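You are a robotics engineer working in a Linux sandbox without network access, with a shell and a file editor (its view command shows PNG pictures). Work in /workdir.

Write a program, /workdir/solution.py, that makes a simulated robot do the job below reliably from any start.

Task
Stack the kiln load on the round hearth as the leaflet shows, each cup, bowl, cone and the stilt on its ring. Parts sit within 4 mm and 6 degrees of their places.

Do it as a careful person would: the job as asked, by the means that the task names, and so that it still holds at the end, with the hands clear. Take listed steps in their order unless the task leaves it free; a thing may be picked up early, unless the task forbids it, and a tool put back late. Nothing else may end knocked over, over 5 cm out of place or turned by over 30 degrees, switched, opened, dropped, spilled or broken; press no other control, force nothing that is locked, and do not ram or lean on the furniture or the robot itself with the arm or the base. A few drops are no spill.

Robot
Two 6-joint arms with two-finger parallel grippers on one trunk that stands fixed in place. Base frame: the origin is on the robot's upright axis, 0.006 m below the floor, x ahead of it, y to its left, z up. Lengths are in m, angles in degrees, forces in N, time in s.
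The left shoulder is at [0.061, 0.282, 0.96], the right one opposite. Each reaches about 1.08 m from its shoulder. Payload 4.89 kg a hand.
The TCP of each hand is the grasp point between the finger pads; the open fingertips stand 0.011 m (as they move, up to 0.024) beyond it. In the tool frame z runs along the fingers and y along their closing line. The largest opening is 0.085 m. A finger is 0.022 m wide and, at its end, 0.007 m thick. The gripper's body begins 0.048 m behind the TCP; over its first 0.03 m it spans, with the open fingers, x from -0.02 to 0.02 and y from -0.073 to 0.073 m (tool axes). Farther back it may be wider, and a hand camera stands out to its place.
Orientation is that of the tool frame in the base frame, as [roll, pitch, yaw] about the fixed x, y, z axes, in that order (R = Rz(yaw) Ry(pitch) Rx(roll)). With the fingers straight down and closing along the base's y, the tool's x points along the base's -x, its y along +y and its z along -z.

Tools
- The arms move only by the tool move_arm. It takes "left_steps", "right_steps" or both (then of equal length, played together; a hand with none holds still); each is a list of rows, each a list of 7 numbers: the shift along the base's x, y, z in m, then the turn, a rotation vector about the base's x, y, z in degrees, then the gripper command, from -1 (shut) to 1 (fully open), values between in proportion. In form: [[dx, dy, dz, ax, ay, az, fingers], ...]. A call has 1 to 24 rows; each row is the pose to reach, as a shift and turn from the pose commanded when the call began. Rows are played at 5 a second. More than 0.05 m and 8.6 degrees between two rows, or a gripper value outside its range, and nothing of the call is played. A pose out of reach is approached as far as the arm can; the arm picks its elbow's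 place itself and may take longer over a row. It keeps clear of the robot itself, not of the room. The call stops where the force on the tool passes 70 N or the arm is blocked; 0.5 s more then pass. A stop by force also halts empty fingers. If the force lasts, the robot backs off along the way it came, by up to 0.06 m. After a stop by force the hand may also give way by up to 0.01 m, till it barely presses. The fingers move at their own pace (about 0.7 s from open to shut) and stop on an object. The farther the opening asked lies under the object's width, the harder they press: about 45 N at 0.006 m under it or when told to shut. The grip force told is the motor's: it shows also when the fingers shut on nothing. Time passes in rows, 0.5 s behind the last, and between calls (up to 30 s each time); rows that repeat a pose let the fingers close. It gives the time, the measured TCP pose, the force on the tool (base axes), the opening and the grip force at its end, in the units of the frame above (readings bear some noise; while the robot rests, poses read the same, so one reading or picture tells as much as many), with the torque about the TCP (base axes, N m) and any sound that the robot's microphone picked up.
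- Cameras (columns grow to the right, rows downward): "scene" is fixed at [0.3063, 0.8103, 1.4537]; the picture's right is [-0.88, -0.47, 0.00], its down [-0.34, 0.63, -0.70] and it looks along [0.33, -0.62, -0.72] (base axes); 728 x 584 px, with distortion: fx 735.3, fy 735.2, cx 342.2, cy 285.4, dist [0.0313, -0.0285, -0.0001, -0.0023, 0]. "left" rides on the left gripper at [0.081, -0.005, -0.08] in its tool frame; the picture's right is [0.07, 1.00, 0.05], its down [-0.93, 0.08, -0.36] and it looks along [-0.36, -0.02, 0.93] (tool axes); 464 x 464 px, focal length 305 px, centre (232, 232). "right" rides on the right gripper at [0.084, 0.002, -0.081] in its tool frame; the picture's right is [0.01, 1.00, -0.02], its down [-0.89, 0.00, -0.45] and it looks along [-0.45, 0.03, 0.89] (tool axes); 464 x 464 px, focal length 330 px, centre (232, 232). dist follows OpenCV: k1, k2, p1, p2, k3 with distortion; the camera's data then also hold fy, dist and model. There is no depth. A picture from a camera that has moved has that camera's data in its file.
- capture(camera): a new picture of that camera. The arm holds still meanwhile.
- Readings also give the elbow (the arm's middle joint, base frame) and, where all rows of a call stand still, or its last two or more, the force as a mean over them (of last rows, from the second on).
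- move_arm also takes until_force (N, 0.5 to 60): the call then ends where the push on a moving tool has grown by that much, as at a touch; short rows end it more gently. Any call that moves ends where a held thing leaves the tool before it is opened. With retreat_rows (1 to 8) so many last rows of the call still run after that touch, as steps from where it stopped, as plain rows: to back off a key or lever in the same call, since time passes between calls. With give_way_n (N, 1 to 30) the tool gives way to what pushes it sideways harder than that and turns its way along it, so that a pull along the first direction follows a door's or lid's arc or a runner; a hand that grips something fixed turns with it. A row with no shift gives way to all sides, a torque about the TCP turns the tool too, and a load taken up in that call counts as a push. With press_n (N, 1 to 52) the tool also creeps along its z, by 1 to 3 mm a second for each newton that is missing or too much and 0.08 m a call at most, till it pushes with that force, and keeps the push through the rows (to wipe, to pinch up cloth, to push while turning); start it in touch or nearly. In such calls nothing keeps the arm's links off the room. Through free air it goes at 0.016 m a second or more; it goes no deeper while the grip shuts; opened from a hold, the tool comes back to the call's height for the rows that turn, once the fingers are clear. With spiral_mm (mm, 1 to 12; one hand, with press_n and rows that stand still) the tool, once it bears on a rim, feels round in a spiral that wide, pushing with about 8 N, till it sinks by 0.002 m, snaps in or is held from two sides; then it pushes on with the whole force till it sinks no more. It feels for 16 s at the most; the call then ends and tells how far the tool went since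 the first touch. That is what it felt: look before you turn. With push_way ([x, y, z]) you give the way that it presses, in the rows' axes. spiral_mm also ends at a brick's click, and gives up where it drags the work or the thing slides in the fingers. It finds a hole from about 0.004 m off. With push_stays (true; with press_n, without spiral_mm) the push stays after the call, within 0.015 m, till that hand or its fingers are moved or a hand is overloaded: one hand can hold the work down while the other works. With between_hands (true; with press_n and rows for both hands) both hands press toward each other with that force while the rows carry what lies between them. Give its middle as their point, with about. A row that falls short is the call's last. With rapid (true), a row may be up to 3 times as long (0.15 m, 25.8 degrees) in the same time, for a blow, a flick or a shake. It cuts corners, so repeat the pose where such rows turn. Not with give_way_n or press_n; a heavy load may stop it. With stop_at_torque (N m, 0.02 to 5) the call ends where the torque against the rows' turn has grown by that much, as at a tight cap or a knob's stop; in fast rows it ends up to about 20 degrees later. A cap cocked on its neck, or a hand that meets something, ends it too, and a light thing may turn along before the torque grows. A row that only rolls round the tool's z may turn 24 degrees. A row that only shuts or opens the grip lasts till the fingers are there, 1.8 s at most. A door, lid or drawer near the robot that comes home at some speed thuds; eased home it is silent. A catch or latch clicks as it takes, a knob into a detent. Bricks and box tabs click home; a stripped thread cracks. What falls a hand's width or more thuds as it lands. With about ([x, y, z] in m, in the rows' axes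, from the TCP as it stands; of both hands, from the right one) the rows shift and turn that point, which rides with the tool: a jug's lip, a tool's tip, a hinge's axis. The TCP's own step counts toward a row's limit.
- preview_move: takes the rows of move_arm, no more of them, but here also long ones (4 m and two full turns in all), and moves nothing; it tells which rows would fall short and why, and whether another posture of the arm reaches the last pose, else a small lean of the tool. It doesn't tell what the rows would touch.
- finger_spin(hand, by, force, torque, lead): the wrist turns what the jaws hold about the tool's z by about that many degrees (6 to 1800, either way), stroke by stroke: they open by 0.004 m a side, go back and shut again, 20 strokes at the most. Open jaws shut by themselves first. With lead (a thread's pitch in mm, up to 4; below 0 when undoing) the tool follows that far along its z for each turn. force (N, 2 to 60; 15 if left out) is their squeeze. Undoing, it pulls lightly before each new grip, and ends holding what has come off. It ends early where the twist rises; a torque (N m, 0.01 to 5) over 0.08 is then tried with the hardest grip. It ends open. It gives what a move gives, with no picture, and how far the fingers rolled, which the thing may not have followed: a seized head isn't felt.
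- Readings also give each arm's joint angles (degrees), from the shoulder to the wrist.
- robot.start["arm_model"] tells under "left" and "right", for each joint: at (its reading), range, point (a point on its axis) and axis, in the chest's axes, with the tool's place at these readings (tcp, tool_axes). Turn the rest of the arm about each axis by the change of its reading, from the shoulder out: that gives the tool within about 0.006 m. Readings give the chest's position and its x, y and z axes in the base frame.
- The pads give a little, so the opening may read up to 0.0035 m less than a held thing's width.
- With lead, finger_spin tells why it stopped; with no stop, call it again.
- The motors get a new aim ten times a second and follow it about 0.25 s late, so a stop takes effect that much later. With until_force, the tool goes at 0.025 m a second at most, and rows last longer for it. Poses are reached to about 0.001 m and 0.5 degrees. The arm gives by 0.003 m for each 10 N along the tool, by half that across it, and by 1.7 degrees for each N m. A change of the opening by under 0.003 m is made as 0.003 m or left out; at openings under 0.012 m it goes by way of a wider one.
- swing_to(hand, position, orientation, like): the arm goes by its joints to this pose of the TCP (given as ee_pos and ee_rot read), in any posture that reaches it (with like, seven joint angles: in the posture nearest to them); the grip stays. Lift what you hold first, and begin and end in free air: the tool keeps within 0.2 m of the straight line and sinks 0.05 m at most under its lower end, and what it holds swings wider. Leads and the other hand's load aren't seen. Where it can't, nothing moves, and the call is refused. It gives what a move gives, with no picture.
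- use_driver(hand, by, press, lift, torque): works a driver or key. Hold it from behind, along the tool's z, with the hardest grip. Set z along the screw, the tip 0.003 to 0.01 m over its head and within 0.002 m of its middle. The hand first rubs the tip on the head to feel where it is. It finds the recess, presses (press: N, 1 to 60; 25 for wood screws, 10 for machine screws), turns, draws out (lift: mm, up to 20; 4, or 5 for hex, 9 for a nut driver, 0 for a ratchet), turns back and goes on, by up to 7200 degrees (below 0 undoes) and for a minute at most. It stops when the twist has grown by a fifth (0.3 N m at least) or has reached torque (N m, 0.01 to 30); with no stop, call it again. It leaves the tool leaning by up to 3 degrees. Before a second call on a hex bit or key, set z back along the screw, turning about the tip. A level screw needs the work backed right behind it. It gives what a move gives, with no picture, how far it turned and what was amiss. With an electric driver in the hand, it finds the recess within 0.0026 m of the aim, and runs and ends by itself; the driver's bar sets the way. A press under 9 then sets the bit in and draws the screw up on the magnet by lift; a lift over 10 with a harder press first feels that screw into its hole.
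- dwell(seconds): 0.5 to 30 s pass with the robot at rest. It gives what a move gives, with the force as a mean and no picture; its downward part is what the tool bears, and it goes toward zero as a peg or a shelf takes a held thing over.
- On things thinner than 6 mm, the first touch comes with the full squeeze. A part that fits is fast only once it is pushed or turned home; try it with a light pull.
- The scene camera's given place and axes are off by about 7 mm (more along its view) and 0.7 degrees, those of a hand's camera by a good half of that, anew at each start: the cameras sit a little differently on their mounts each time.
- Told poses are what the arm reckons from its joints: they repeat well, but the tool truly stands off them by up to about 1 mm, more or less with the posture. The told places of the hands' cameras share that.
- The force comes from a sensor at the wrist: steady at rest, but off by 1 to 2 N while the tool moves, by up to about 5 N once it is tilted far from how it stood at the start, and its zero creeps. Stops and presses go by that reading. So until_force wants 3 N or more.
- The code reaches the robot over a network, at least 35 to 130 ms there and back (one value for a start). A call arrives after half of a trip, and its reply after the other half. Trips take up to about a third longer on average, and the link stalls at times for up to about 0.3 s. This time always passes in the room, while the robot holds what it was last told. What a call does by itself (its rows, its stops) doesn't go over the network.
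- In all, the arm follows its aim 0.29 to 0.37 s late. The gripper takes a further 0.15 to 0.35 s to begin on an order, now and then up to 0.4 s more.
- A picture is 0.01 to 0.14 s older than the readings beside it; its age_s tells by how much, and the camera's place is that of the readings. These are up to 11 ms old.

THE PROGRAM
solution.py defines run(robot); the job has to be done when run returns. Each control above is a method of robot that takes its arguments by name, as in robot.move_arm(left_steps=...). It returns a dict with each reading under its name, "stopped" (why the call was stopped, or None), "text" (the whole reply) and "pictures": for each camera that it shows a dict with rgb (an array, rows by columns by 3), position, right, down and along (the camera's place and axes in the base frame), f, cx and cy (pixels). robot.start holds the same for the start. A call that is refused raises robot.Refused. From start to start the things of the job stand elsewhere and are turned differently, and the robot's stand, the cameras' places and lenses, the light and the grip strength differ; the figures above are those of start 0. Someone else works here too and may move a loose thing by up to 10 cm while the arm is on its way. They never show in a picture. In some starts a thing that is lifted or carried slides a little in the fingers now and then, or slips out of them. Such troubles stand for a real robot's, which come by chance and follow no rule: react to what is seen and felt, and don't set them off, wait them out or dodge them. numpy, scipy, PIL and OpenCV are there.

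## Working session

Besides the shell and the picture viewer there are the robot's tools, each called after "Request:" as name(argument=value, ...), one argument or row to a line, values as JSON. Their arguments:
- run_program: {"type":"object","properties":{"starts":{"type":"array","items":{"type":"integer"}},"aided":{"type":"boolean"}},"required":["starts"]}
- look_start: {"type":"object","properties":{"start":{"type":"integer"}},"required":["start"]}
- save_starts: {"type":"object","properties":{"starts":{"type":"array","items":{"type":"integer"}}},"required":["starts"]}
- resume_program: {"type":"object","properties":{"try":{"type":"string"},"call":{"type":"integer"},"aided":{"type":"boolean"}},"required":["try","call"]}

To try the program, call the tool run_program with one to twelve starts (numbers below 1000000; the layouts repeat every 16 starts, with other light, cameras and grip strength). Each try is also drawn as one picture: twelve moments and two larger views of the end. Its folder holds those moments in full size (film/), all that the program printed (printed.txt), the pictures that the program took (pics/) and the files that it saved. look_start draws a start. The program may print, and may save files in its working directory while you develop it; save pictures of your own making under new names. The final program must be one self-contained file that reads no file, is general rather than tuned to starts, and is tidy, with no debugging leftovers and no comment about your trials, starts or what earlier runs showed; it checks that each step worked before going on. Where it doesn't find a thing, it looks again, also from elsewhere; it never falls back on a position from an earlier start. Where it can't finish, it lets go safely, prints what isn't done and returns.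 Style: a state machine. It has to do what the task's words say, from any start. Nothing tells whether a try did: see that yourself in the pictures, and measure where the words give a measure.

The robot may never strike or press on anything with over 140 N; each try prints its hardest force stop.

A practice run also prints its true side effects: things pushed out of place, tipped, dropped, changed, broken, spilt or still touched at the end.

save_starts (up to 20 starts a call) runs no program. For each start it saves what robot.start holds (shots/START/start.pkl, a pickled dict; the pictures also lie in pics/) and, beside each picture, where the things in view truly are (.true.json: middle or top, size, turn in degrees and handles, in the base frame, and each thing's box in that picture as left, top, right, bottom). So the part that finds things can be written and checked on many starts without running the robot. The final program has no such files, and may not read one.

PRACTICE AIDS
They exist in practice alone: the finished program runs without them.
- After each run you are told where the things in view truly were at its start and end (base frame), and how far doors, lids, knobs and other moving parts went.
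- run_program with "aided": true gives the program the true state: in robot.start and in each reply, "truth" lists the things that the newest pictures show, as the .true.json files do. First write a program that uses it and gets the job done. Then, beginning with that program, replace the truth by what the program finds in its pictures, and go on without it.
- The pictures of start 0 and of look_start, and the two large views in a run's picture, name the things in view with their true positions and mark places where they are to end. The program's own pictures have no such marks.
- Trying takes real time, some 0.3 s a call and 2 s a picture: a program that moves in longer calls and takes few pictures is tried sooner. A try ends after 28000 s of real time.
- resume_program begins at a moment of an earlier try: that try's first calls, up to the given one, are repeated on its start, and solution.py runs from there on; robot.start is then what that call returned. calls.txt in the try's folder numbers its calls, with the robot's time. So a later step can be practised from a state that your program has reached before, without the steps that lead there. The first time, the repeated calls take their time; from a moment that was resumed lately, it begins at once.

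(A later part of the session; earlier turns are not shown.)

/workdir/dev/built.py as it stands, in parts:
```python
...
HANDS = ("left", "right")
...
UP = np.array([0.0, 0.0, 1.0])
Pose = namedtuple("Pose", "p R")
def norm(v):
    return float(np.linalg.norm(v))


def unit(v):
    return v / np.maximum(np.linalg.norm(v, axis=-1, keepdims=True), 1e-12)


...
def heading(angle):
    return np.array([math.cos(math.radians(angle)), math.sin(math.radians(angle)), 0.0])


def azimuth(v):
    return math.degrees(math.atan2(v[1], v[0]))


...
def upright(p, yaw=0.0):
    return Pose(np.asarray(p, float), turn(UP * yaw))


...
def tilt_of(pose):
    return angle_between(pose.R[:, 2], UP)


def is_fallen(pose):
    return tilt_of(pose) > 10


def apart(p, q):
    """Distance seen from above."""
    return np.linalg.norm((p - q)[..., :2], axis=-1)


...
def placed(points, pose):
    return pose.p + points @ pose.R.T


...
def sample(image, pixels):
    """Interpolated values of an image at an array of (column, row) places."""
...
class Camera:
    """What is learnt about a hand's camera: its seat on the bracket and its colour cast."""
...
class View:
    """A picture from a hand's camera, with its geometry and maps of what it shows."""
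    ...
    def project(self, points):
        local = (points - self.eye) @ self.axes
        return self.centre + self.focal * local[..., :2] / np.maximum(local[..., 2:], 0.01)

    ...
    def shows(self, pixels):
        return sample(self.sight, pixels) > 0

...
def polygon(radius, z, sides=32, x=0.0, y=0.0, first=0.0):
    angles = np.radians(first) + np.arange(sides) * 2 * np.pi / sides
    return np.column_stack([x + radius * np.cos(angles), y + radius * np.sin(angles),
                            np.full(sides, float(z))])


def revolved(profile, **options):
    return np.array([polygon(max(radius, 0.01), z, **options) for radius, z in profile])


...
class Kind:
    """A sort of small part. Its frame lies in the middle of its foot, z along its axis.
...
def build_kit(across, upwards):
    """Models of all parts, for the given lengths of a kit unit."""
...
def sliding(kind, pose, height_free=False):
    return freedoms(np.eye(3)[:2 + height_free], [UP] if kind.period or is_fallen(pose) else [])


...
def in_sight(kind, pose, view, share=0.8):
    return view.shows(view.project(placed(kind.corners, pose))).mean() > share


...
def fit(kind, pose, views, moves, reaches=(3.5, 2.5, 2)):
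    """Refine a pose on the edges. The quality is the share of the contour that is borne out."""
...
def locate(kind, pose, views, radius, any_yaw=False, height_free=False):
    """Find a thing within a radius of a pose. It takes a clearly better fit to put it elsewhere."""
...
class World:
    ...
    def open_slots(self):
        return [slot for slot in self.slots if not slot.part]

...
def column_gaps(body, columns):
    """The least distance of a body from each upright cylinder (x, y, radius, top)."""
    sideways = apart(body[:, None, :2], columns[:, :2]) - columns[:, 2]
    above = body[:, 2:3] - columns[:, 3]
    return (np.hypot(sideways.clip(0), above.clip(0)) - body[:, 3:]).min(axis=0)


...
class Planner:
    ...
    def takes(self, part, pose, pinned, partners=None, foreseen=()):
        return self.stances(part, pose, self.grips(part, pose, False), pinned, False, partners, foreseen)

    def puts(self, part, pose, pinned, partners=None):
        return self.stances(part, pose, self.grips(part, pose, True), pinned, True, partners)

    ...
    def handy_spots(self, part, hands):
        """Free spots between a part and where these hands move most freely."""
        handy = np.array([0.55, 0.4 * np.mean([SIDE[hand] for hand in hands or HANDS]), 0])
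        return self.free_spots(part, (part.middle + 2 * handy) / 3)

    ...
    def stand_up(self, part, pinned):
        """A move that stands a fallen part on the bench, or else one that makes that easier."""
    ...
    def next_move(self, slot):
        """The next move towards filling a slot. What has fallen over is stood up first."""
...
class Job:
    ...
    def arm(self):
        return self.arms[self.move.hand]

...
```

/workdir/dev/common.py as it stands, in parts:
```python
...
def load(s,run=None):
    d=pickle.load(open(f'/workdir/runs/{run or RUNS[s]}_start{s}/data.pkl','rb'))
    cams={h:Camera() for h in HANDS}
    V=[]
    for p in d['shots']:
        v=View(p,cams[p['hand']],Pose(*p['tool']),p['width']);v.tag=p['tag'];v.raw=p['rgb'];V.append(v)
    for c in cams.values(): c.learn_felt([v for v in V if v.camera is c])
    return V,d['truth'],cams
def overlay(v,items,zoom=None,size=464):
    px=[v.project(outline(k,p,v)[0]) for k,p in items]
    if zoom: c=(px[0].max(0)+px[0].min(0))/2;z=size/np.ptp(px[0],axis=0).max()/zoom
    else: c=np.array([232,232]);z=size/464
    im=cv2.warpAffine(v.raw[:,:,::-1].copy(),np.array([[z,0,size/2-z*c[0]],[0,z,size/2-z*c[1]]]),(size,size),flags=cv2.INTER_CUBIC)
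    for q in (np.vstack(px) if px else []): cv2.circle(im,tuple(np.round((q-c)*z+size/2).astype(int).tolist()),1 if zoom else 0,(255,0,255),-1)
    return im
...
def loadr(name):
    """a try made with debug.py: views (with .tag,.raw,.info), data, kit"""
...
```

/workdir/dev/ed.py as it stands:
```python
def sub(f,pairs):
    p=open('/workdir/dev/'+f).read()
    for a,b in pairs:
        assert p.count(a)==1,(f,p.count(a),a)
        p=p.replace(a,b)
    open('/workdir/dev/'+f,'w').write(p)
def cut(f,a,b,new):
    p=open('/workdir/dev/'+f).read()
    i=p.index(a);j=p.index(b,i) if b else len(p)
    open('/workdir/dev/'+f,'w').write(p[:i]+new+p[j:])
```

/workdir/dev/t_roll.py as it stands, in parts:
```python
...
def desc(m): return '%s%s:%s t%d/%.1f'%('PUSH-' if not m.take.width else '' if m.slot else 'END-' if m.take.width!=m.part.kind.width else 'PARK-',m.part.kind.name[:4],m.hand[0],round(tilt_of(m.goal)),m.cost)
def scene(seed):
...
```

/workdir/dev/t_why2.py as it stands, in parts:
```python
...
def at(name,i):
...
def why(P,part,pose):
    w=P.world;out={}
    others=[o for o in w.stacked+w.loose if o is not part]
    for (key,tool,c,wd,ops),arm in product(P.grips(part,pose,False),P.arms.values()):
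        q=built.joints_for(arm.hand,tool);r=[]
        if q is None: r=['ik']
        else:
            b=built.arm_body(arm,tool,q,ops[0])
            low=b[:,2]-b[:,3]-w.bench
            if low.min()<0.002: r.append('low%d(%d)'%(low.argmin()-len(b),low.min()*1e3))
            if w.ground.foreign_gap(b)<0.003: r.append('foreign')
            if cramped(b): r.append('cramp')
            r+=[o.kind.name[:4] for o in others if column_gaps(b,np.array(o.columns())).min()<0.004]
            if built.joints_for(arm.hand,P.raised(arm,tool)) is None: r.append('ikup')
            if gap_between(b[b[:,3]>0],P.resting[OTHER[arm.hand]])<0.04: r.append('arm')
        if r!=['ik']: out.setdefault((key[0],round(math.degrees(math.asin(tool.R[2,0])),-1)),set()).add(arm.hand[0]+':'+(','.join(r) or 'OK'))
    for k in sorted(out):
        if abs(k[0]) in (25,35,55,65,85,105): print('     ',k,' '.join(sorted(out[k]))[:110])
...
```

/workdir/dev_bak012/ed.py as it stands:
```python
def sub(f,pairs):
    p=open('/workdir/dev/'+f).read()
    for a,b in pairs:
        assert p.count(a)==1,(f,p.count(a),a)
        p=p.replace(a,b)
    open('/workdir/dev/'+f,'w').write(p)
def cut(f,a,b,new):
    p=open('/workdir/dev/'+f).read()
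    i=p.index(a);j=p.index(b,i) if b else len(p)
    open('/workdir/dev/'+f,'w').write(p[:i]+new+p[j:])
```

```bash
cd /workdir/dev; python3 summ.py 013 | cut -c1-230
```

```text
== /workdir/runs/013_start20 23 rows
  95.6 cone L25 c1.1 r app.82 !OWN DROP cone
 157.7 !RECOVER c
 160.7 !SEARCH co !FOUND cone [761.4,-474.8,812.4] t90
 237.9 cup L25 c0.0 r app.74 !OWN DROP cup
 261.4 !RECOVER c
 264.1 !SEARCH cu !FOUND cup [664.0,-567.4,822.7] t89
 328.3 cup L24 c1.1 !tilt89 r PARK con:cup.66 app.71 low1.3 che.86
 587.0 tall prop L25 c0.2 l app.95 !OWN DROP tall prop
 617.6 !RECOVER t
 618.8 !SEARCH ta !FOUND tall prop [985.3,219.8,845.9] t0
 693.1 shelf L68 c2.2 l PARK! app1
 852.5 !SEARCH
 870.5 !SEARCH
== /workdir/runs/013_start21 47 rows
 160.4 cup L25 c0.0 l app.99 !OWN DROP cup
 181.2 !RECOVER c
 184.0 !SEARCH cu !FOUND cup [722.0,239.0,717.6] t0
 447.1 shelf L68 c2.6 l PARK! app.99
 499.2 shelf L68 c1.9 i.77 i.95 i.94 i.91 i.85 i.85 i.82 l app1
 610.4 cone L25 c1.6 l app.90 !OWN DROP cone
 643.1 !RECOVER c
 645.9 !SEARCH co !FOUND cone [706.0,255.7,711.8] t0
 732.6 bowl L25 c0.2 l app.03 !LOST bowl [779.7,1.0,707.2]
 748.2 !SEARCH bo !FOUND bowl [760.3,-88.1,707.2] t0
 856.1 short prop L35 c0.7 l app.88 !OWN DROP short prop
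 877.8 !RECOVER s
 879.0 !SEARCH sh !FOUND short prop [858.4,-32.3,704.6] t91
 898.9 short prop L15 c4.7 !tilt91 r PUSH app- che.40 !LOST short prop [825.8,-55.6,704.6]
 935.7 !SEARCH sh !FOUND short prop [831.6,-45.6,705.2] t93
 940.0 short prop L22 c0.3 !tilt93 l PARK app.93 low0.5 che.97 !LOST short prop [773.2,-23.9,705.2]
1012.1 !SEARCH sh !FOUND short prop [773.1,-25.2,704.5] t90
1036.9 short prop L25 c1.1 !tilt90 l PARK app.97 low0.5 che.98
1133.7 short prop L35 c1.2 l app.90 !stopped in row 5 (left hand): the held thing left the tool; the commanded pose is now the measured one
1150.3 !RECOVER s
1151.7 !SEARCH sh !FOUND short prop [825.2,-224.2,726.4] t0
1223.0 short prop L35 c0.6 r app.85 low-1.5 che- !LOST short prop [878.0,130.9,830.3]
1274.3 !SEARCH sh !FOUND short prop [878.1,131.6,830.3] t0 OK 0.2mm 0.0deg
1446.8 pot L15 c0.5 l app.83 !stopped in row 6 (left hand): the held thing left the tool; the commanded pose is now the measured one
1461.6 !RECOVER p
1463.2 !SEARCH po !FOUND pot [700.9,125.6,711.9] t0
1490.0 pot L15 c0.5 l app.88 !stopped in row 6 (left hand): the held thing left the tool; the commanded pose is now the measured one
1515.8 !RECOVER p
1517.3 !SEARCH po !FOUND pot [716.3,123.7,711.9] t0
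== /workdir/runs/013_start22 17 rows
 180.6 cone L25 c1.1 r app.90 low-0.7 che.96 !NO 1.4mm 3.6deg
 258.4 cone L15 c1.2 r app.90 low-0.4 che.94 !NO 1.1mm 4.1deg
 528.7 tall prop L25 c0.3 r app.99 !heard: crash !OWN DROP tall prop
 550.8 !RECOVER t
 551.9 !SEARCH ta con:pot.32 !LOST pot [688.1,-46.4,739.3] !FOUND pot [709.8,-46.0,739.3] t0
 849.3 !SEARCH ta
1077.4 !SEARCH ta
== /workdir/runs/013_start23 15 rows
 205.8 cup L25 c0.0 l app1 !OWN DROP cup
 233.1 !RECOVER c
 235.7 !SEARCH cu !FOUND cup [588.1,238.2,746.2] t0
 316.5 tall prop L25 c0.5 l app.96 !OWN DROP tall prop
 347.3 !RECOVER t
 348.4 !SEARCH ta con:pot.88
 677.9 !SEARCH ta
 898.7 !SEARCH ta
== /workdir/runs/013_start26 42 rows
 103.4 cone L25 c1.1 l app.02 !LOST cone [767.4,18.8,664.5]
 146.8 !SEARCH co !FOUND cone [718.0,66.2,664.5] t0
 167.2 cone L25 c1.1 r app.97 !OWN DROP cone
 206.9 !RECOVER c
 210.0 !SEARCH co !FOUND cone [712.3,41.6,654.8] t91
 222.1 cone L0 c0.8 !tilt91 r PUSH app.95 che.92 !LOST cone [747.9,59.8,654.8]
 262.6 !SEARCH co !FOUND cone [743.8,57.3,654.8] t91
 330.1 cone L36 c1.4 !tilt91 l PARK app.94 low2.2 che.95
 648.8 tall prop L25 c0.5 r app.94 !stopped in row 5 (right hand): the held thing left the tool; the commanded pose is now the measured one
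 672.9 !RECOVER t
 674.7 !SEARCH ta !FOUND tall prop [924.6,-419.6,684.6] t0
 728.0 shelf L68 c8.0 l PARK! app1
 929.5 bowl L25 c0.6 r app.87 !OWN DROP bowl
 957.2 !RECOVER b
 960.1 !SEARCH bo !FOUND bowl [710.2,229.5,660.0] t0
1085.8 bowl L25 c0.5 r app.89 !heard: thud !OWN DROP bowl
1113.8 !RECOVER b
1116.6 !SEARCH bo !FOUND stilt [680.2,-304.6,651.8] t0 con:stilt.25 !LOST stilt [680.2,-304.6,651.8] !FOUND stilt [718.7,-213.9,651.8] t0 !FOUND bowl [954.9,-232.4,705.4] t170
1182.0 bowl L62 c4.8 !tilt170 r PARK app.75
1199.8 !RECOVER b
1203.4 !SEARCH bo !FOUND bowl [927.8,-308.6,702.2] t179
1208.2 bowl L64 c3.6 !tilt179 r PARK app.60
1244.5 !RECOVER b
1248.2 !SEARCH bo !FOUND bowl [925.6,-309.8,704.3] t173
1252.7 bowl L65 c3.6 !tilt173 r PARK con:bowl.61 app.58
1286.9 !RECOVER b
1290.5 !SEARCH bo !FOUND bowl [1160.9,-56.6,670.9] t71
1341.5 !SEARCH
1372.7 !SEARCH
== /workdir/runs/013_start34 41 rows
 225.3 cup L35 c0.1 r app1 !OWN DROP cup
 251.8 !RECOVER c
 254.4 !SEARCH cu !FOUND cup [738.1,254.9,741.7] t89
 267.5 cup L15 c4.0 !tilt89 l ENDS app1 low-0.6 che1 !LOST cup [701.6,148.4,741.7]
 310.2 !SEARCH cu !FOUND cup [701.6,147.9,741.7] t89
 365.7 cup L34 c1.8 !tilt89 l PARK app1 low0.4 che1
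 664.2 shelf L68 c23.2 l PARK! app1
 857.7 cone L25 c4.5 l app.04 !LOST cone [767.7,283.5,741.0]
 879.8 !SEARCH co !FOUND cone [832.8,322.1,741.0] t0
 887.2 cone L25 c1.8 l app.90 !OWN DROP cone
 939.5 !RECOVER c
 942.2 !SEARCH co !FOUND cone [856.5,339.0,741.0] t0
1178.9 short prop L25 c1.4 r app.96 !OWN DROP short prop
1207.2 !RECOVER s
1208.4 !SEARCH sh !FOUND short prop [661.3,-10.7,734.4] t89
1212.8 short prop L0 c0.8 !tilt89 r PUSH con:stilt.87 app.87 che.95 !LOST short prop [679.9,24.6,734.4]
1250.0 !SEARCH sh con:stilt.96 !FOUND short prop [676.8,21.2,734.3] t91
1266.4 short prop L26 c1.8 !tilt91 r PARK app.92 low1.2 che.96
```

```bash
cat /tmp/r1 /tmp/r2 | wc -l;  cat /tmp/r1 /tmp/r2 | grep "FAIL\|PUSH\|Error" | cut -c1-200; pgrep -a python
```

```text
70
91 L11 step12 short prop t90 30s PARK-shor:r t0/0.0 PUSH-shor:l t90/6.7 END-shor:l t90/3.2 PARK-shor:l t0/1.1
```

```bash
cd /workdir/dev; export OMP_NUM_THREADS=1; python3 - <<'E'
import pickle,numpy as np
np.set_printoptions(precision=3,suppress=True)
for n,key in (('013_start23','tall'),('013_start26','stilt'),('013_start22','tall')):
    d=pickle.load(open(f'/workdir/runs/{n}/data.pkl','rb'));seen=set()
    print(n,d['world']['stands'],d['world']['bench'])
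    for i,p in enumerate(d['shots']):
        for t in p['truth'] or []:
            k=tuple(np.round(t['centre'],2))
            if key in t['name'] and k not in seen: seen.add(k);print('  ',i,p['tag'],np.array(t['centre']),t.get('tilt'))
E
grep -n "stilt" /workdir/runs/013_start26/log.txt | cut -c1-150 | head -20; grep -n -B8 -A4 "crash" /workdir/runs/013_start22/log.txt | cut -c1-170
```

```text
013_start23 [(np.float64(0.9082896291397051), np.float64(-0.1266825925391049), 0.055, np.float64(0.7555801713763837)), (np.float64(0.8351085520211865), np.float64(0.3689218737283308), 0.055, np.float64(0.7552336634646736))] 0.721488041145495
   0 find_discs [0.611 0.464 0.761] 0
   0 find_discs [0.709 0.103 0.761] 0
   0 find_discs [0.649 0.439 0.761] 0
   48 search [ 0.889 -0.096  0.733] 91
   72 set_down [0.929 0.164 0.86 ] 0
   73 check [0.929 0.164 0.787] 0
   76 set_down [0.939 0.054 0.885] 0
   77 check [0.938 0.054 0.787] 0
013_start26 [(np.float64(0.964592620290167), np.float64(-0.2799247277211591), 0.055, np.float64(0.6773807842761361)), (np.float64(0.9708755368982218), np.float64(0.18824091473938726), 0.055, np.float64(0.6764491084965352))] 0.6447175822297803
013_start22 [(np.float64(0.7727182518946246), np.float64(-0.40494501905603975), 0.055, np.float64(0.7536835785210445)), (np.float64(0.907936274590962), np.float64(0.07302117903150171), 0.055, np.float64(0.7531870285056396))] 0.7201859114832242
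   0 find_discs [ 0.598 -0.199  0.76 ] 0
   0 find_discs [ 0.633 -0.033  0.76 ] 0
   0 find_discs [0.741 0.143 0.76 ] 0
   61 set_down [ 0.873 -0.137  0.856] 0
   62 check [ 0.874 -0.137  0.785] 0
   65 search [ -3.727  13.602 -60.002] 91
   89 set_down [ 0.769 -0.183  0.884] 0
   90 check [ 0.769 -0.184  0.785] 0
75: 103.4     look_for newcomers stilt [721.1,-213.5,644.7] q0.99 d[-1.7,0.8,0.0] yaw8.2
153: 277.0     look_for newcomers stilt [963.8,-32.2,672.0] q0.69 d[6.1,-10.9,0.0] yaw102.5
454: 741.3     look_for newcomers stilt [1143.1,82.5,644.7] q0.67 d[8.8,6.0,0.0] yaw112.8
674:1122.8     look_for newcomers stilt [685.9,-316.7,644.7] q0.72 d[-5.7,12.1,0.0] yaw41.9
675:1122.8    >> FOUND stilt [680.2,-304.6,651.8] t0
684:1146.8     look_for confirm stilt [680.2,-304.6,644.7] q0.25 d[0.2,-0.8,0.0] yaw1.5
685:1146.8    >> LOST stilt [680.2,-304.6,651.8]
686:1146.8     look_for newcomers stilt [718.5,-214.9,644.7] q1.00 d[0.3,1.0,0.0] yaw7.8
687:1146.8     look_for newcomers stilt [1138.9,-218.4,644.7] q0.61 d[7.3,8.3,0.0] yaw89.7
688:1146.8    >> FOUND stilt [718.7,-213.9,651.8] t0
700:1187.7     look_for newcomers stilt [1139.4,-214.4,644.7] q0.63 d[0.1,11.6,0.0] yaw104.3
701:1187.7     look_for newcomers stilt [1140.7,-178.9,644.7] q0.63 d[-1.9,-8.5,0.0] yaw18.2
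702:1187.7     look_for newcomers stilt [1145.1,-67.5,644.7] q0.69 d[-0.6,1.3,0.0] yaw103.1
703:1187.7     look_for newcomers stilt [1147.1,0.5,644.7] q0.64 d[-0.2,13.9,0.0] yaw14.5
719:1208.2     look_for newcomers stilt [1145.1,-125.5,644.7] q0.62 d[-1.3,1.9,0.0] yaw7.1
726:1233.6     look_for newcomers stilt [1138.6,-209.5,644.7] q0.70 d[-0.7,7.6,0.0] yaw103.7
727:1233.6     look_for newcomers stilt [1141.1,-125.5,644.7] q0.63 d[-0.9,2.3,0.0] yaw16.4
728:1233.6     look_for newcomers stilt [1159.8,-157.5,644.7] q0.61 d[-9.0,-8.7,0.0] yaw19.1
751:1274.9     look_for newcomers stilt [1142.8,-170.7,644.7] q0.63 d[8.9,-10.5,0.0] yaw27.6
752:1274.9     look_for newcomers stilt [1166.6,562.1,644.7] q0.77 d[-0.2,10.4,0.0] yaw60.2
372- 538.7     pic 64 #229
373- 538.7     look_for approach tall prop [632.3,-33.0,720.2] q0.99 d[0.2,-0.1,0.0] yaw0.0
374- 542.4       #230 move_arm r 15 6 [637.5,-35.9,777.4] F [1.3, 0.2, 1.5] w 0.0356 0.1
375- 542.4 GRASP tall prop right slot
376- 543.9       #231 move_arm r 2  [637.5,-35.8,777.5] F [1.5, -0.1, 1.6] w 0.024 17.3
377- 545.7       #232 move_arm r 6  [637.5,-35.7,847.8] F [1.2, -0.1, 0.5] w 0.024 18.7
378- 548.8       #233 move_arm r 12  [637.5,-35.9,847.1] F [-0.9, 0.2, -0.1] w 0.024 18.2
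379- 550.8       #234 move_arm r 2  [637.6,-36.0,847.0] F [-0.7, -0.1, 0.7] w 0.0847 0.1
380: 550.8    >> heard: crash
381- 550.8    >> OWN DROP tall prop
382- 550.8 RECOVER tall prop right slot
383- 551.9       #235 move_arm r 2  [637.6,-36.0,847.0] F [-0.8, -0.2, 0.6] w 0.0847 0.0
384- 551.9 SEARCH tall prop right slot
```

View /workdir/runs/013_start23/film.png

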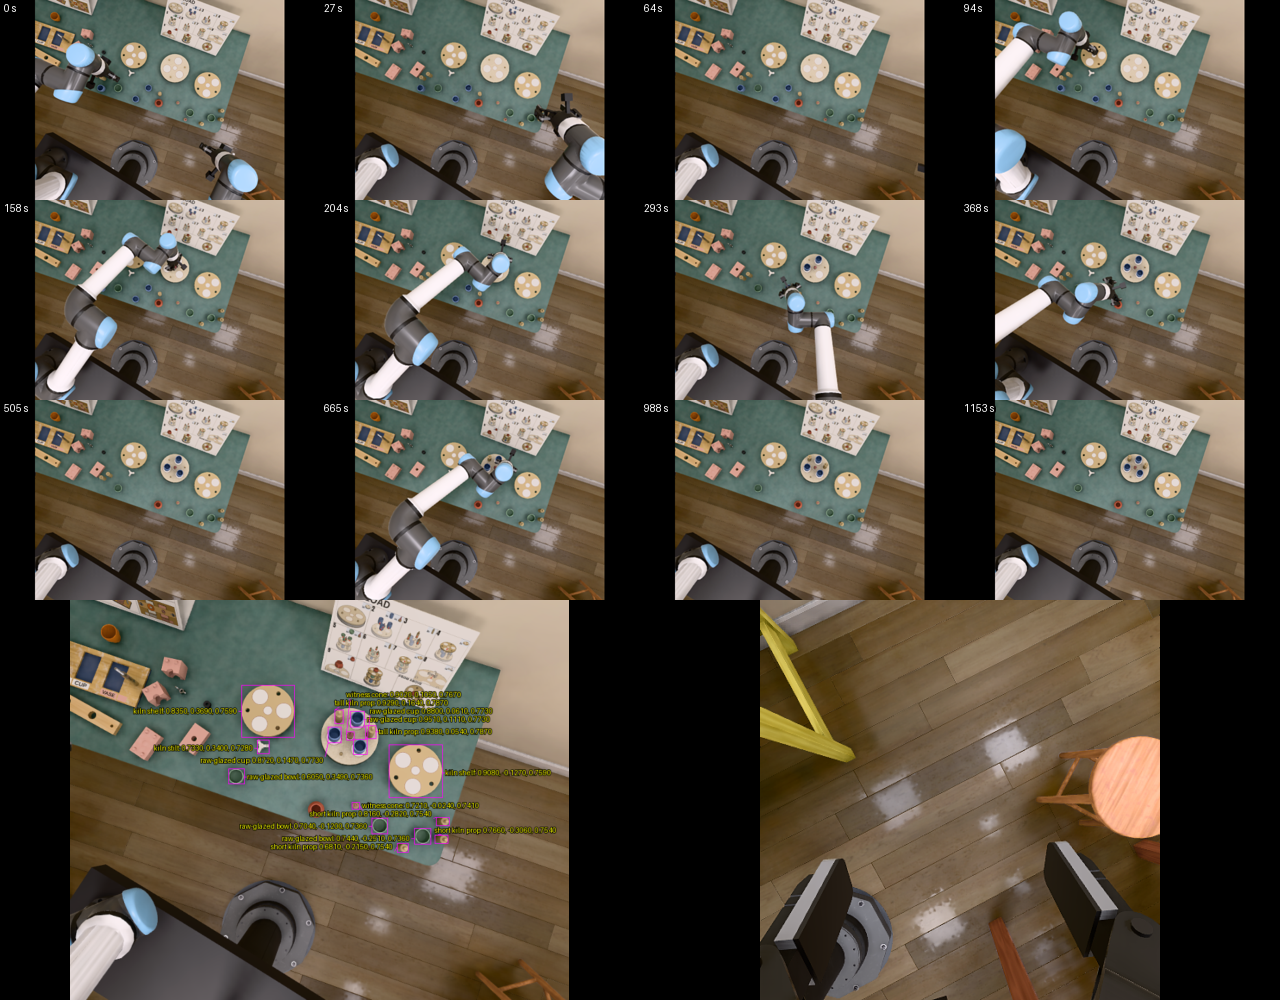

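```bash
cd /workdir/dev; export OMP_NUM_THREADS=1; for f in /workdir/runs/0{09,10,11,12,13}_*/log.txt; do awk -v f=$(basename $(dirname $f)) '/ GRASP /{g=$0; getline; z=$0} /move_arm/{m=$0} /held thing left/{split(g,a," ");printf "%s %s %s | %s | %s |", f, a[3],a[4], substr(z,1,6) substr(z,30,28), substr(m,1,6) substr(m,30,30); w=1} w&&/FOUND/{print substr($0,14);w=0} END{if(w)print ""}' $f; done; cat > t_sp2.py <<'E'
from common import *
ims=[]
for name in ('013_start21','013_start34'):
    V,d,kit=loadr(name);b=d['world']['bench'];print(d['world']['across'])
    for st in d['world']['stands']:
      p=np.array([*st[:2],st[3]]);c=[v for v in V if v.shows(v.project(p[None]))[0] and norm(v.project(p[None])[0]-232)<200 and v.info['loose'] and all(apart(Pose(*q).p,p)>.05 for n,q in v.info['loose']) and not v.info['load']]
      c.sort(key=lambda v:unit(v.eye-p)[2])
      for v in [c[0],c[-1]]:
        q=v.project(p[None])[0];z=2.5*norm(v.eye-p)/0.33
        im=cv2.warpAffine(v.raw[:,:,::-1].copy(),np.array([[z,0,200-z*q[0]],[0,z,200-z*q[1]]]),(400,400),flags=cv2.INTER_CUBIC)
        for r in (.025,.055):
          for x in v.project(p+polygon(r,0)): cv2.circle(im,tuple(((x-q)*z+200).astype(int).tolist()),1,(255,0,255),-1)
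        ims.append(im)
    del V
cv2.imwrite('a.png',np.vstack([np.hstack(ims[i:i+4]) for i in range(0,8,4)]))
E
python3 t_sp2.py
```

```text
009_start2 cup right |  254.82  [705.2,234.8,766.9] F [-0 |  257.021  [774.7,183.6,866.6] F [-0. |
009_start8 cup right |  279.32  [615.8,-265.2,765.7] F [0 |  281.516  [675.9,-252.0,877.9] F [0. |
011_start2 cup left |  336.62  [794.7,331.5,768.4] F [-1 |  338.921  [835.0,250.8,865.8] F [-1. |FOUND cup [800.3,302.1,740.9] t88
011_start5 stilt left |  950.22  [770.1,45.8,720.7] F [-0. |  952.822  [816.2,72.1,918.0] F [-0.9 |FOUND stilt [786.8,142.5,698.3] t0
011_start8 bowl right |  631.52  [670.8,61.9,749.3] F [0.2 |  633.221  [684.1,49.1,842.7] F [-0.3 |FOUND bowl [699.9,77.5,736.7] t72
011_start8 stilt right | 1046.52  [797.6,35.7,742.4] F [0.1 | 1048.618  [805.6,15.0,903.8] F [-0.5 |FOUND stilt [826.1,17.5,730.0] t177
012_start10 cup right |  243.12  [753.0,-48.3,692.7] F [-0 |  244.814  [775.7,-45.6,795.9] F [-1. |FOUND cup [786.3,-38.4,662.1] t88
012_start13 short prop |  790.12  [716.0,236.5,830.4] F [-0 |  791.620  [718.3,235.9,921.2] F [-0. |FOUND short prop [728.4,229.1,817.3] t0
012_start14 stilt left | 1133.72  [625.4,11.2,761.7] F [0.1 | 1136.320  [666.9,-7.0,948.0] F [0.4, |FOUND stilt [578.9,70.2,740.3] t0
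012_start18 pot left |  148.1  [1039.6,35.8,747.9] F [-2. |  150.27  [970.3,25.6,844.9] F [-1.7, |FOUND pot [993.0,84.3,745.9] t110
012_start18 cup left |  330.52  [795.2,331.6,768.4] F [-0 |  332.423  [819.7,283.5,864.8] F [-0. |FOUND cup [794.4,350.2,741.8] t90
013_start21 short prop | 1148.82  [820.9,-223.2,738.5] F [- | 1150.324  [823.5,-219.1,827.5] F [-1 |FOUND short prop [825.2,-224.2,726.4] t0
013_start21 pot left | 1459.72  [703.5,123.5,717.7] F [-0 | 1461.618  [734.7,124.3,818.5] F [-0. |FOUND pot [700.9,125.6,711.9] t0
013_start21 pot left | 1513.92  [699.5,125.4,717.8] F [-0 | 1515.819  [731.8,126.7,820.0] F [-1. |FOUND pot [716.3,123.7,711.9] t0
013_start26 tall prop |  671.42  [920.0,-419.5,703.5] F [1 |  672.922  [920.0,-407.2,789.9] F [1. |FOUND tall prop [924.6,-419.6,684.6] t0
0.0010769084228198838
0.0009562065179771251
```

View /workdir/dev/a.png

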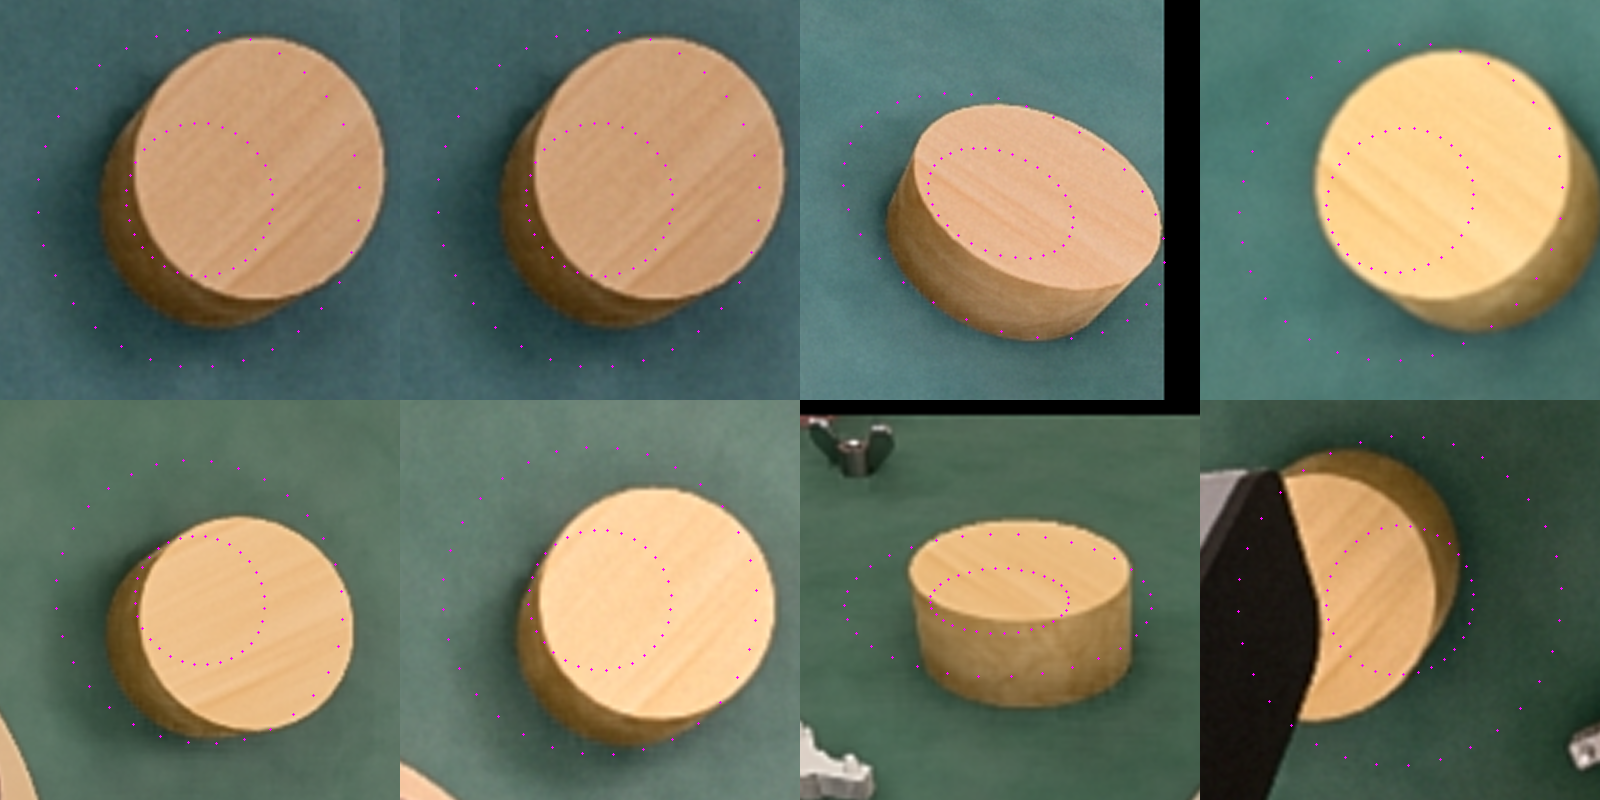

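```bash
cd /workdir/dev; export OMP_NUM_THREADS=1; pgrep -af t_roll; cat /tmp/r1 /tmp/r2 | wc -l; cat /tmp/r1 /tmp/r2 | grep "FAIL\|PUSH\|Error" | cut -c1-200; cat > t_stand.py <<'E'
from common import *
for name in sys.argv[1:]:
    V,d,kit=loadr(name);W=d['world'];ac=W['across'];S=W['stands'];h=S[0][3]-W['bench']
    right=heading(azimuth(np.array(S[0][:2])-np.array(S[1][:2])));back=np.cross(UP,right)
    k=Kind('stand',np.array([ac,ac,h]),[revolved([(0,0),(40,0),(40,1),(0,1)])],colour=('tan',polygon(7,1,5)),fallen=('x',),bulk=[(40,1)],grip=(1,1,0))
    out=[]
    for st in S:
      p=np.array([*st[:2],W['bench']]);c=[v for v in V if in_sight(k,upright(p),v) and v.info['loose'] and all(apart(Pose(*q).p,p)>.05 for n,q in v.info['loose']) and not v.info['load']]
      if not c: out.append('-');continue
      c.sort(key=lambda v:norm(v.eye-p));s=locate(k,upright(p),c[:3],0.035);o=s.pose.p-p
      out.append('q%.2f right %.0f back %.0f'%(s.quality,o@right/ac,o@back/ac))
    print(name,out,flush=True);del V,d
E
python3 t_stand.py 012_start8 012_start9 012_start11 012_start12 012_start13 012_start14 012_start15 012_start16 013_start21 013_start34
```

```text
94
91 L11 step12 short prop t90 30s PARK-shor:r t0/0.0 PUSH-shor:l t90/6.7 END-shor:l t90/3.2 PARK-shor:l t0/1.1
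012_start8 ['q0.62 right -15 back -6', 'q0.68 right 0 back 24']
012_start9 ['q0.65 right 5 back 12', 'q0.90 right 10 back -7']
012_start11 ['q0.99 right 10 back 1', 'q0.99 right 15 back 14']
012_start12 ['q0.79 right -11 back -1', 'q0.88 right 11 back 0']
012_start13 ['q0.39 right -27 back 4', 'q0.45 right 17 back -11']
012_start14 ['q0.96 right 2 back -12', 'q0.89 right -12 back 17']
012_start15 ['q0.48 right -20 back 12', 'q0.55 right 2 back 13']
012_start16 ['q0.69 right -2 back 22', '-']
013_start21 ['q0.99 right 20 back -6', 'q0.92 right 5 back 14']
013_start34 ['q0.52 right 8 back -17', 'q0.46 right -20 back 22']
```

```bash
cd /workdir/dev; export OMP_NUM_THREADS=1; python3 - <<'E'
import sys;sys.path.insert(0,'/workdir/dev')
from ed import *
cut('t_why2.py',"        if r!=['ik']:",None,'''        if column_gaps(b,np.array(w.stands)).min()<0.003 if q is not None else False: r.append('stand')
        if r!=['ik']: out.setdefault((str(key[0][0]),round(math.degrees(math.asin(tool.R[2,0])),-1)),set()).add(arm.hand[0]+':'+(','.join(r) or 'OK'))
    for k in sorted(out): print('     ',k,' '.join(sorted(out[k]))[:110])
if __name__=='__main__':
  for n in sys.argv[1:]:
    w,P=at(n,-1)
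    for p in w.loose:
        if is_fallen(p.pose):
            T=P.takes(p,p.pose,set());sp=P.handy_spots(p,{h for h,_ in T})
            print(n,p.kind.name,p.middle,azimuth(p.pose.R[:,2]),len(T),len(sp));why(P,p,p.pose)
            t=time.time();m=P.stand_up(p,set());print(m and (m.goal.p,tilt_of(m.goal),[b.kind.name for b in m.take.blockers]),time.time()-t)
''')
E
python3 t_why2.py 013_start20 | head -40; grep -n "FOUND bowl" -B3 /workdir/runs/013_start26/log.txt | grep "pic\|FOUND" | cut -c1-100
```

```text
013_start20 cone [ 0.762  -0.4757  0.8126] -9.667842282183514 0 14
      ('-105', -20.0) r:shel
      ('-115', -30.0) r:shel
      ('-125', -40.0) r:shel
      ('-135', -50.0) r:shel
      ('-145', -60.0) r:low-11(-20),shel
      ('-155', -70.0) r:low-11(-45),shel
      ('-45', 40.0) r:shel,ikup
      ('-55', 30.0) r:shel
      ('-65', 20.0) r:shel
      ('-75', 10.0) r:shel
      ('-85', 0.0) r:shel
      ('-95', -10.0) r:shel
None 0.2826974391937256
582- 978.8     pic 90 #361
584: 978.8    >> FOUND bowl [710.2,229.5,660.0] t0
688-1146.8    >> FOUND stilt [718.7,-213.9,651.8] t0
689:1146.8    >> FOUND bowl [954.9,-232.4,705.4] t170
718-1208.2     pic 112 #440
720:1208.2    >> FOUND bowl [927.8,-308.6,702.2] t179
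741-1250.8     pic 115 #451
743-1252.7     pic 116 #453
744:1252.7    >> FOUND bowl [925.6,-309.8,704.3] t173
786:1341.5    >> FOUND bowl [1160.9,-56.6,670.9] t71
```

```bash
cd /workdir/dev; export OMP_NUM_THREADS=1; cat > t_why3.py <<'E'
from t_roll import *
w,P,p,n=scene(7)
for i in range(2):
    T=P.takes(p,p.pose,set());sp=P.handy_spots(p,{h for h,_ in T})
    print(p.middle,round(azimuth(p.pose.R[:,2])),sorted({(h[0],k[0][0]) for h,k in T if k[0][0]!='ends'}))
    for s in sp: print('   ',s.round(2),sorted({(h[0],k[0][0]) for h,k in P.puts(p,upright(s),set(w.loose)) if abs(k[0][0])>40}))
    m=P.next_move(w.open_slots[0]);print(desc(m),m.goal.p);p.pose=m.goal
E
python3 t_why3.py | cut -c1-200 & cat > t_sp2.py <<'E'
from common import *
V,d,kit=loadr('013_start26');ims=[]
def show(i,name,near):
    info=V[i].info;P=min((Pose(*q) for n,q in info['loose'] if n==name),key=lambda P:apart(P.p,np.array(near)))
    for v in V[i-2:i]:
        ims.append(overlay(v,[(kit[name],P)],zoom=2.5,size=300));print(i,name,'%.2f'%fit(kit[name],P,[v],sliding(kit[name],P)).quality)
for i,v in enumerate(V):
    if i and v.info['loose'] and V[i-1].info['loose']:
        for n,q in v.info['loose']:
            if i>100 and n in('bowl','stilt') and all(apart(q[0],r[0])>.01 for m,r in V[i-1].info['loose'] if m==n): show(i,n,q[0])
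ims=ims[:12];ims+=[ims[0]*0]*(-len(ims)%4)
cv2.imwrite('a.png',np.vstack([np.hstack(ims[i:i+4]) for i in range(0,len(ims),4)]))
E
python3 t_sp2.py; wait
```

```text
103 stilt 0.04
103 stilt 0.72
107 stilt 0.94
107 stilt 1.00
107 bowl 0.65
107 bowl 0.89
113 bowl 0.99
113 bowl 0.97
117 bowl 0.87
117 bowl 0.90
125 bowl 0.78
125 bowl 0.81
[0.7047 0.1606 0.7452] -37 [('l', -155), ('l', -145), ('l', -135), ('l', -125), ('l', -115), ('l', -105), ('l', -95), ('l', -85), ('l', 105), ('l', 115), ('l', 125), ('l', 135), ('l', 145), ('l', 155)
    [0.65 0.08 0.72] [('l', -45), ('l', 45), ('l', 55), ('r', 45), ('r', 55)]
    [0.67 0.03 0.72] [('l', -45), ('l', 45), ('l', 55), ('r', 45), ('r', 55)]
    [0.63 0.14 0.72] [('l', -45), ('l', 45), ('l', 55), ('r', 45), ('r', 55)]
    [0.7  0.09 0.72] [('l', -45), ('l', 45), ('l', 55), ('r', 45), ('r', 55)]
    [ 0.68 -0.02  0.72] [('l', -45), ('l', 45), ('l', 55), ('r', 45), ('r', 55)]
    [0.71 0.05 0.72] [('l', -45), ('l', 45), ('l', 55), ('r', 45), ('r', 55)]
    [0.68 0.16 0.72] [('l', -45), ('l', 45), ('l', 55), ('r', 45), ('r', 55)]
    [ 0.73 -0.    0.72] [('l', -45), ('l', 45), ('l', 55), ('r', 45), ('r', 55)]
    [ 0.7  -0.07  0.72] [('l', -45), ('l', 45), ('l', 55), ('r', 45), ('r', 55)]
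    [0.75 0.11 0.72] [('l', -45), ('l', 45), ('l', 55), ('r', 45), ('r', 55)]
    [0.63 0.21 0.72] [('l', -45), ('l', 45), ('l', 55), ('r', 45), ('r', 55)]
    [0.76 0.06 0.72] [('l', -45), ('l', 45), ('l', 55), ('r', 45), ('r', 55)]
    [0.73 0.17 0.72] [('l', -45), ('l', 45), ('l', 55), ('r', 45), ('r', 55)]
    [ 0.75 -0.05  0.72] [('l', -45), ('l', 45), ('l', 55), ('r', 45), ('r', 55)]
PARK-pot:l t108/0.4 [0.6398 0.0941 0.7513]
[0.649  0.0781 0.7452] -60 [('l', -155), ('l', -145), ('l', -135), ('l', -125), ('l', -115), ('l', -105), ('l', -95), ('l', -85), ('l', -75), ('l', -65), ('l', -55), ('l', 65), ('l', 75), ('l', 85), (
    [0.67 0.03 0.72] [('l', -45), ('l', 45), ('l', 55), ('r', 45), ('r', 55)]
    [0.65 0.08 0.72] [('l', -45), ('l', 45), ('l', 55), ('r', 45), ('r', 55)]
    [ 0.68 -0.02  0.72] [('l', -45), ('l', 45), ('l', 55), ('r', 45), ('r', 55)]
    [0.63 0.14 0.72] [('l', -45), ('l', 45), ('l', 55), ('r', 45), ('r', 55)]
    [0.71 0.05 0.72] [('l', -45), ('l', 45), ('l', 55), ('r', 45), ('r', 55)]
    [0.7  0.09 0.72] [('l', -45), ('l', 45), ('l', 55), ('r', 45), ('r', 55)]
    [ 0.68 -0.08  0.72] [('l', -45), ('l', 45), ('l', 55), ('r', 45), ('r', 55)]
    [ 0.73 -0.    0.72] [('l', -45), ('l', 45), ('l', 55), ('r', 45), ('r', 55)]
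    [0.68 0.16 0.72] [('l', -45), ('l', 45), ('l', 55), ('r', 45), ('r', 55)]
    [ 0.73 -0.07  0.72] [('l', -45), ('l', 45), ('l', 55), ('r', 45), ('r', 55)]
    [0.76 0.06 0.72] [('l', -45), ('l', 45), ('l', 55), ('r', 45), ('r', 55)]
    [0.75 0.11 0.72] [('l', -45), ('l', 45), ('l', 55), ('r', 45), ('r', 55)]
    [0.63 0.21 0.72] [('l', -45), ('l', 45), ('l', 55), ('r', 45), ('r', 55)]
    [ 0.7  -0.13  0.72] [('l', -45), ('l', 45), ('l', 55), ('r', 45), ('r', 55)]
PARK-pot:l t108/0.4 [0.6558 0.0461 0.7513]
```

View /workdir/dev/a.png

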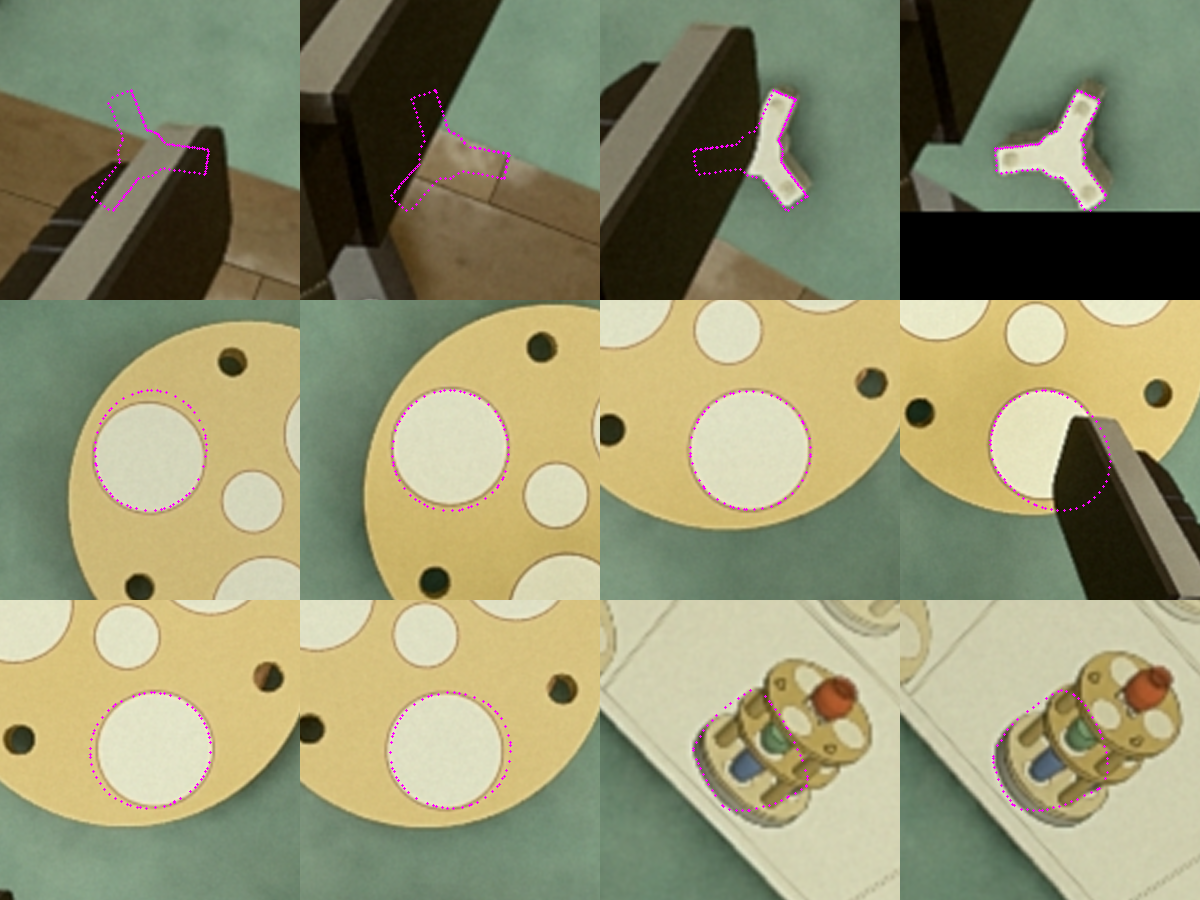

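```bash
cd /workdir/dev; export OMP_NUM_THREADS=1; cat > t_col2.py <<'E'
from common import *
for name in sys.argv[1:]:
    d=pickle.load(open(f'/workdir/runs/{name}/data.pkl','rb'));W=d['world'];kit=build_kit(W['across'],W['upwards'])
    cams={h:Camera() for h in HANDS}
    for h in HANDS: cams[h].seat=Pose(*d['seat'][h]);cams[h].felt=d['felt'][h]
    first=[p for p in d['shots'] if p['loose']][0]['loose'];R={}
    for p in d['shots']:
        if p['tag']!='survey': continue
        v=View(p,cams[p['hand']],Pose(*p['tool']),p['width']);t=np.dstack([v.tint-v.camera.felt,v.rgb[...,1]/100]).astype(np.float32)
        for n,q in first:
            P=Pose(*q);pts={'bowl':kit['bowl'].probes,'shelf':np.array([52*W['across']*heading(a) for a in (60,180,300)])}.get(n)
            if pts is not None and v.shows(v.project(placed(pts,P))).all(): R.setdefault((p['hand'],n),[]).append(np.median(sample(t,v.project(placed(pts,P))),0))
    print(name[4:],' | '.join('%s felt %s bowl %s ring %s'%(h[0],np.round(cams[h].felt,2),np.round(np.median(R[h,'bowl'],0),2),np.round(np.median(R[h,'shelf'],0),2)) for h in HANDS if (h,'bowl') in R),flush=True)
E
python3 t_col2.py 012_start{8,9,10,11,12,13,14,15,16} > /tmp/c1 & python3 t_col2.py 012_start{17,18,19} 013_start{20,21,22,23,26,34} > /tmp/c2; wait; cat /tmp/c1 /tmp/c2
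```

```text
start8 l felt [-0.19 -0.09] bowl [ 0.05 -0.04  1.75] ring [0.24 0.1  2.04] | r felt [-0.28 -0.14] bowl [ 0.08 -0.04  1.63] ring [0.27 0.11 1.91]
start9 l felt [-0.22 -0.09] bowl [ 0.02 -0.06  1.86] ring [0.21 0.1  2.38] | r felt [-0.18 -0.12] bowl [ 0.02 -0.06  1.95] ring [0.2  0.1  2.36]
start10 l felt [-0.16 -0.15] bowl [ 0.03 -0.07  1.7 ] ring [0.27 0.15 1.91] | r felt [-0.19 -0.12] bowl [ 0.03 -0.11  1.65] ring [0.24 0.14 1.9 ]
start11 l felt [-0.18 -0.36] bowl [0.13 0.19 2.51] ring [0.18 0.31 2.55] | r felt [-0.13 -0.24] bowl [0.02 0.06 1.95] ring [0.23 0.22 2.27]
start12 l felt [-0.16 -0.01] bowl [-0.02 -0.09  2.34] ring [0.16 0.02 2.51] | r felt [-0.13 -0.14] bowl [-0.01 -0.09  1.59] ring [0.18 0.13 1.96]
start13 l felt [-0.16 -0.15] bowl [0.03 0.02 1.86] ring [0.2  0.15 2.06] | r felt [-0.26 -0.15] bowl [0.05 0.01 2.08] ring [0.21 0.13 1.99]
start14 l felt [-0.24 -0.15] bowl [0.1  0.02 1.72] ring [0.32 0.13 1.94] | r felt [-0.4  -0.26] bowl [0.19 0.08 1.39] ring [0.41 0.22 1.95]
start15 l felt [-0.21 -0.16] bowl [ 0.02 -0.07  2.3 ] ring [0.25 0.07 2.39] | r felt [-0.29 -0.12] bowl [ 0.11 -0.07  1.6 ] ring [0.37 0.11 2.04]
start16 l felt [-0.11 -0.33] bowl [-0.    0.09  1.88] ring [0.22 0.21 2.1 ] | r felt [-0.19 -0.27] bowl [-0.    0.04  2.07] ring [0.16 0.15 2.15]
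start17 l felt [-0.13 -0.14] bowl [ 0.01 -0.02  2.11] ring [0.21 0.12 2.12] | r felt [-0.17 -0.11] bowl [ 0.   -0.03  1.94] ring [0.18 0.1  2.16]
start18 l felt [-0.19 -0.02] bowl [ 0.   -0.07  2.03] ring [0.19 0.02 2.54] | r felt [-0.19 -0.15] bowl [ 0.02 -0.05  2.08] ring [0.2  0.1  2.51]
start19 l felt [-0.18 -0.07] bowl [ 0.   -0.08  2.4 ] ring [0.19 0.04 2.39] | r felt [-0.2  -0.05] bowl [ 0.02 -0.07  2.19] ring [0.18 0.04 2.49]
start20 l felt [-0.21 -0.09] bowl [ 0.07 -0.02  2.28] ring [0.24 0.1  2.36] | r felt [-0.32 -0.14] bowl [ 0.11 -0.02  1.94] ring [0.3  0.1  2.39]
start21 l felt [-0.32  0.01] bowl [ 0.11 -0.11  2.23] ring [0.31 0.   2.38] | r felt [-0.31 -0.04] bowl [ 0.1  -0.09  2.39] ring [0.31 0.04 2.54]
start22 l felt [-0.21 -0.15] bowl [ 0.06 -0.04  2.32] ring [0.21 0.13 2.54] | r felt [-0.21 -0.1 ] bowl [ 0.07 -0.05  1.87] ring [0.25 0.04 2.31]
start23 l felt [-0.29 -0.09] bowl [ 0.07 -0.08  1.7 ] ring [0.28 0.06 2.09] | r felt [-0.21 -0.04] bowl [ 0.04 -0.09  1.85] ring [0.23 0.05 2.19]
start26 l felt [-0.11 -0.11] bowl [-0.   -0.04  1.98] ring [0.16 0.05 2.23] | r felt [-0.19 -0.19] bowl [-0.01 -0.06  1.91] ring [0.2  0.06 2.28]
start34 l felt [-0.22 -0.12] bowl [ 0.07 -0.04  1.97] ring [0.3  0.11 2.18] | r felt [-0.26 -0.17] bowl [ 0.08 -0.04  1.67] ring [0.3  0.12 2.08]
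```

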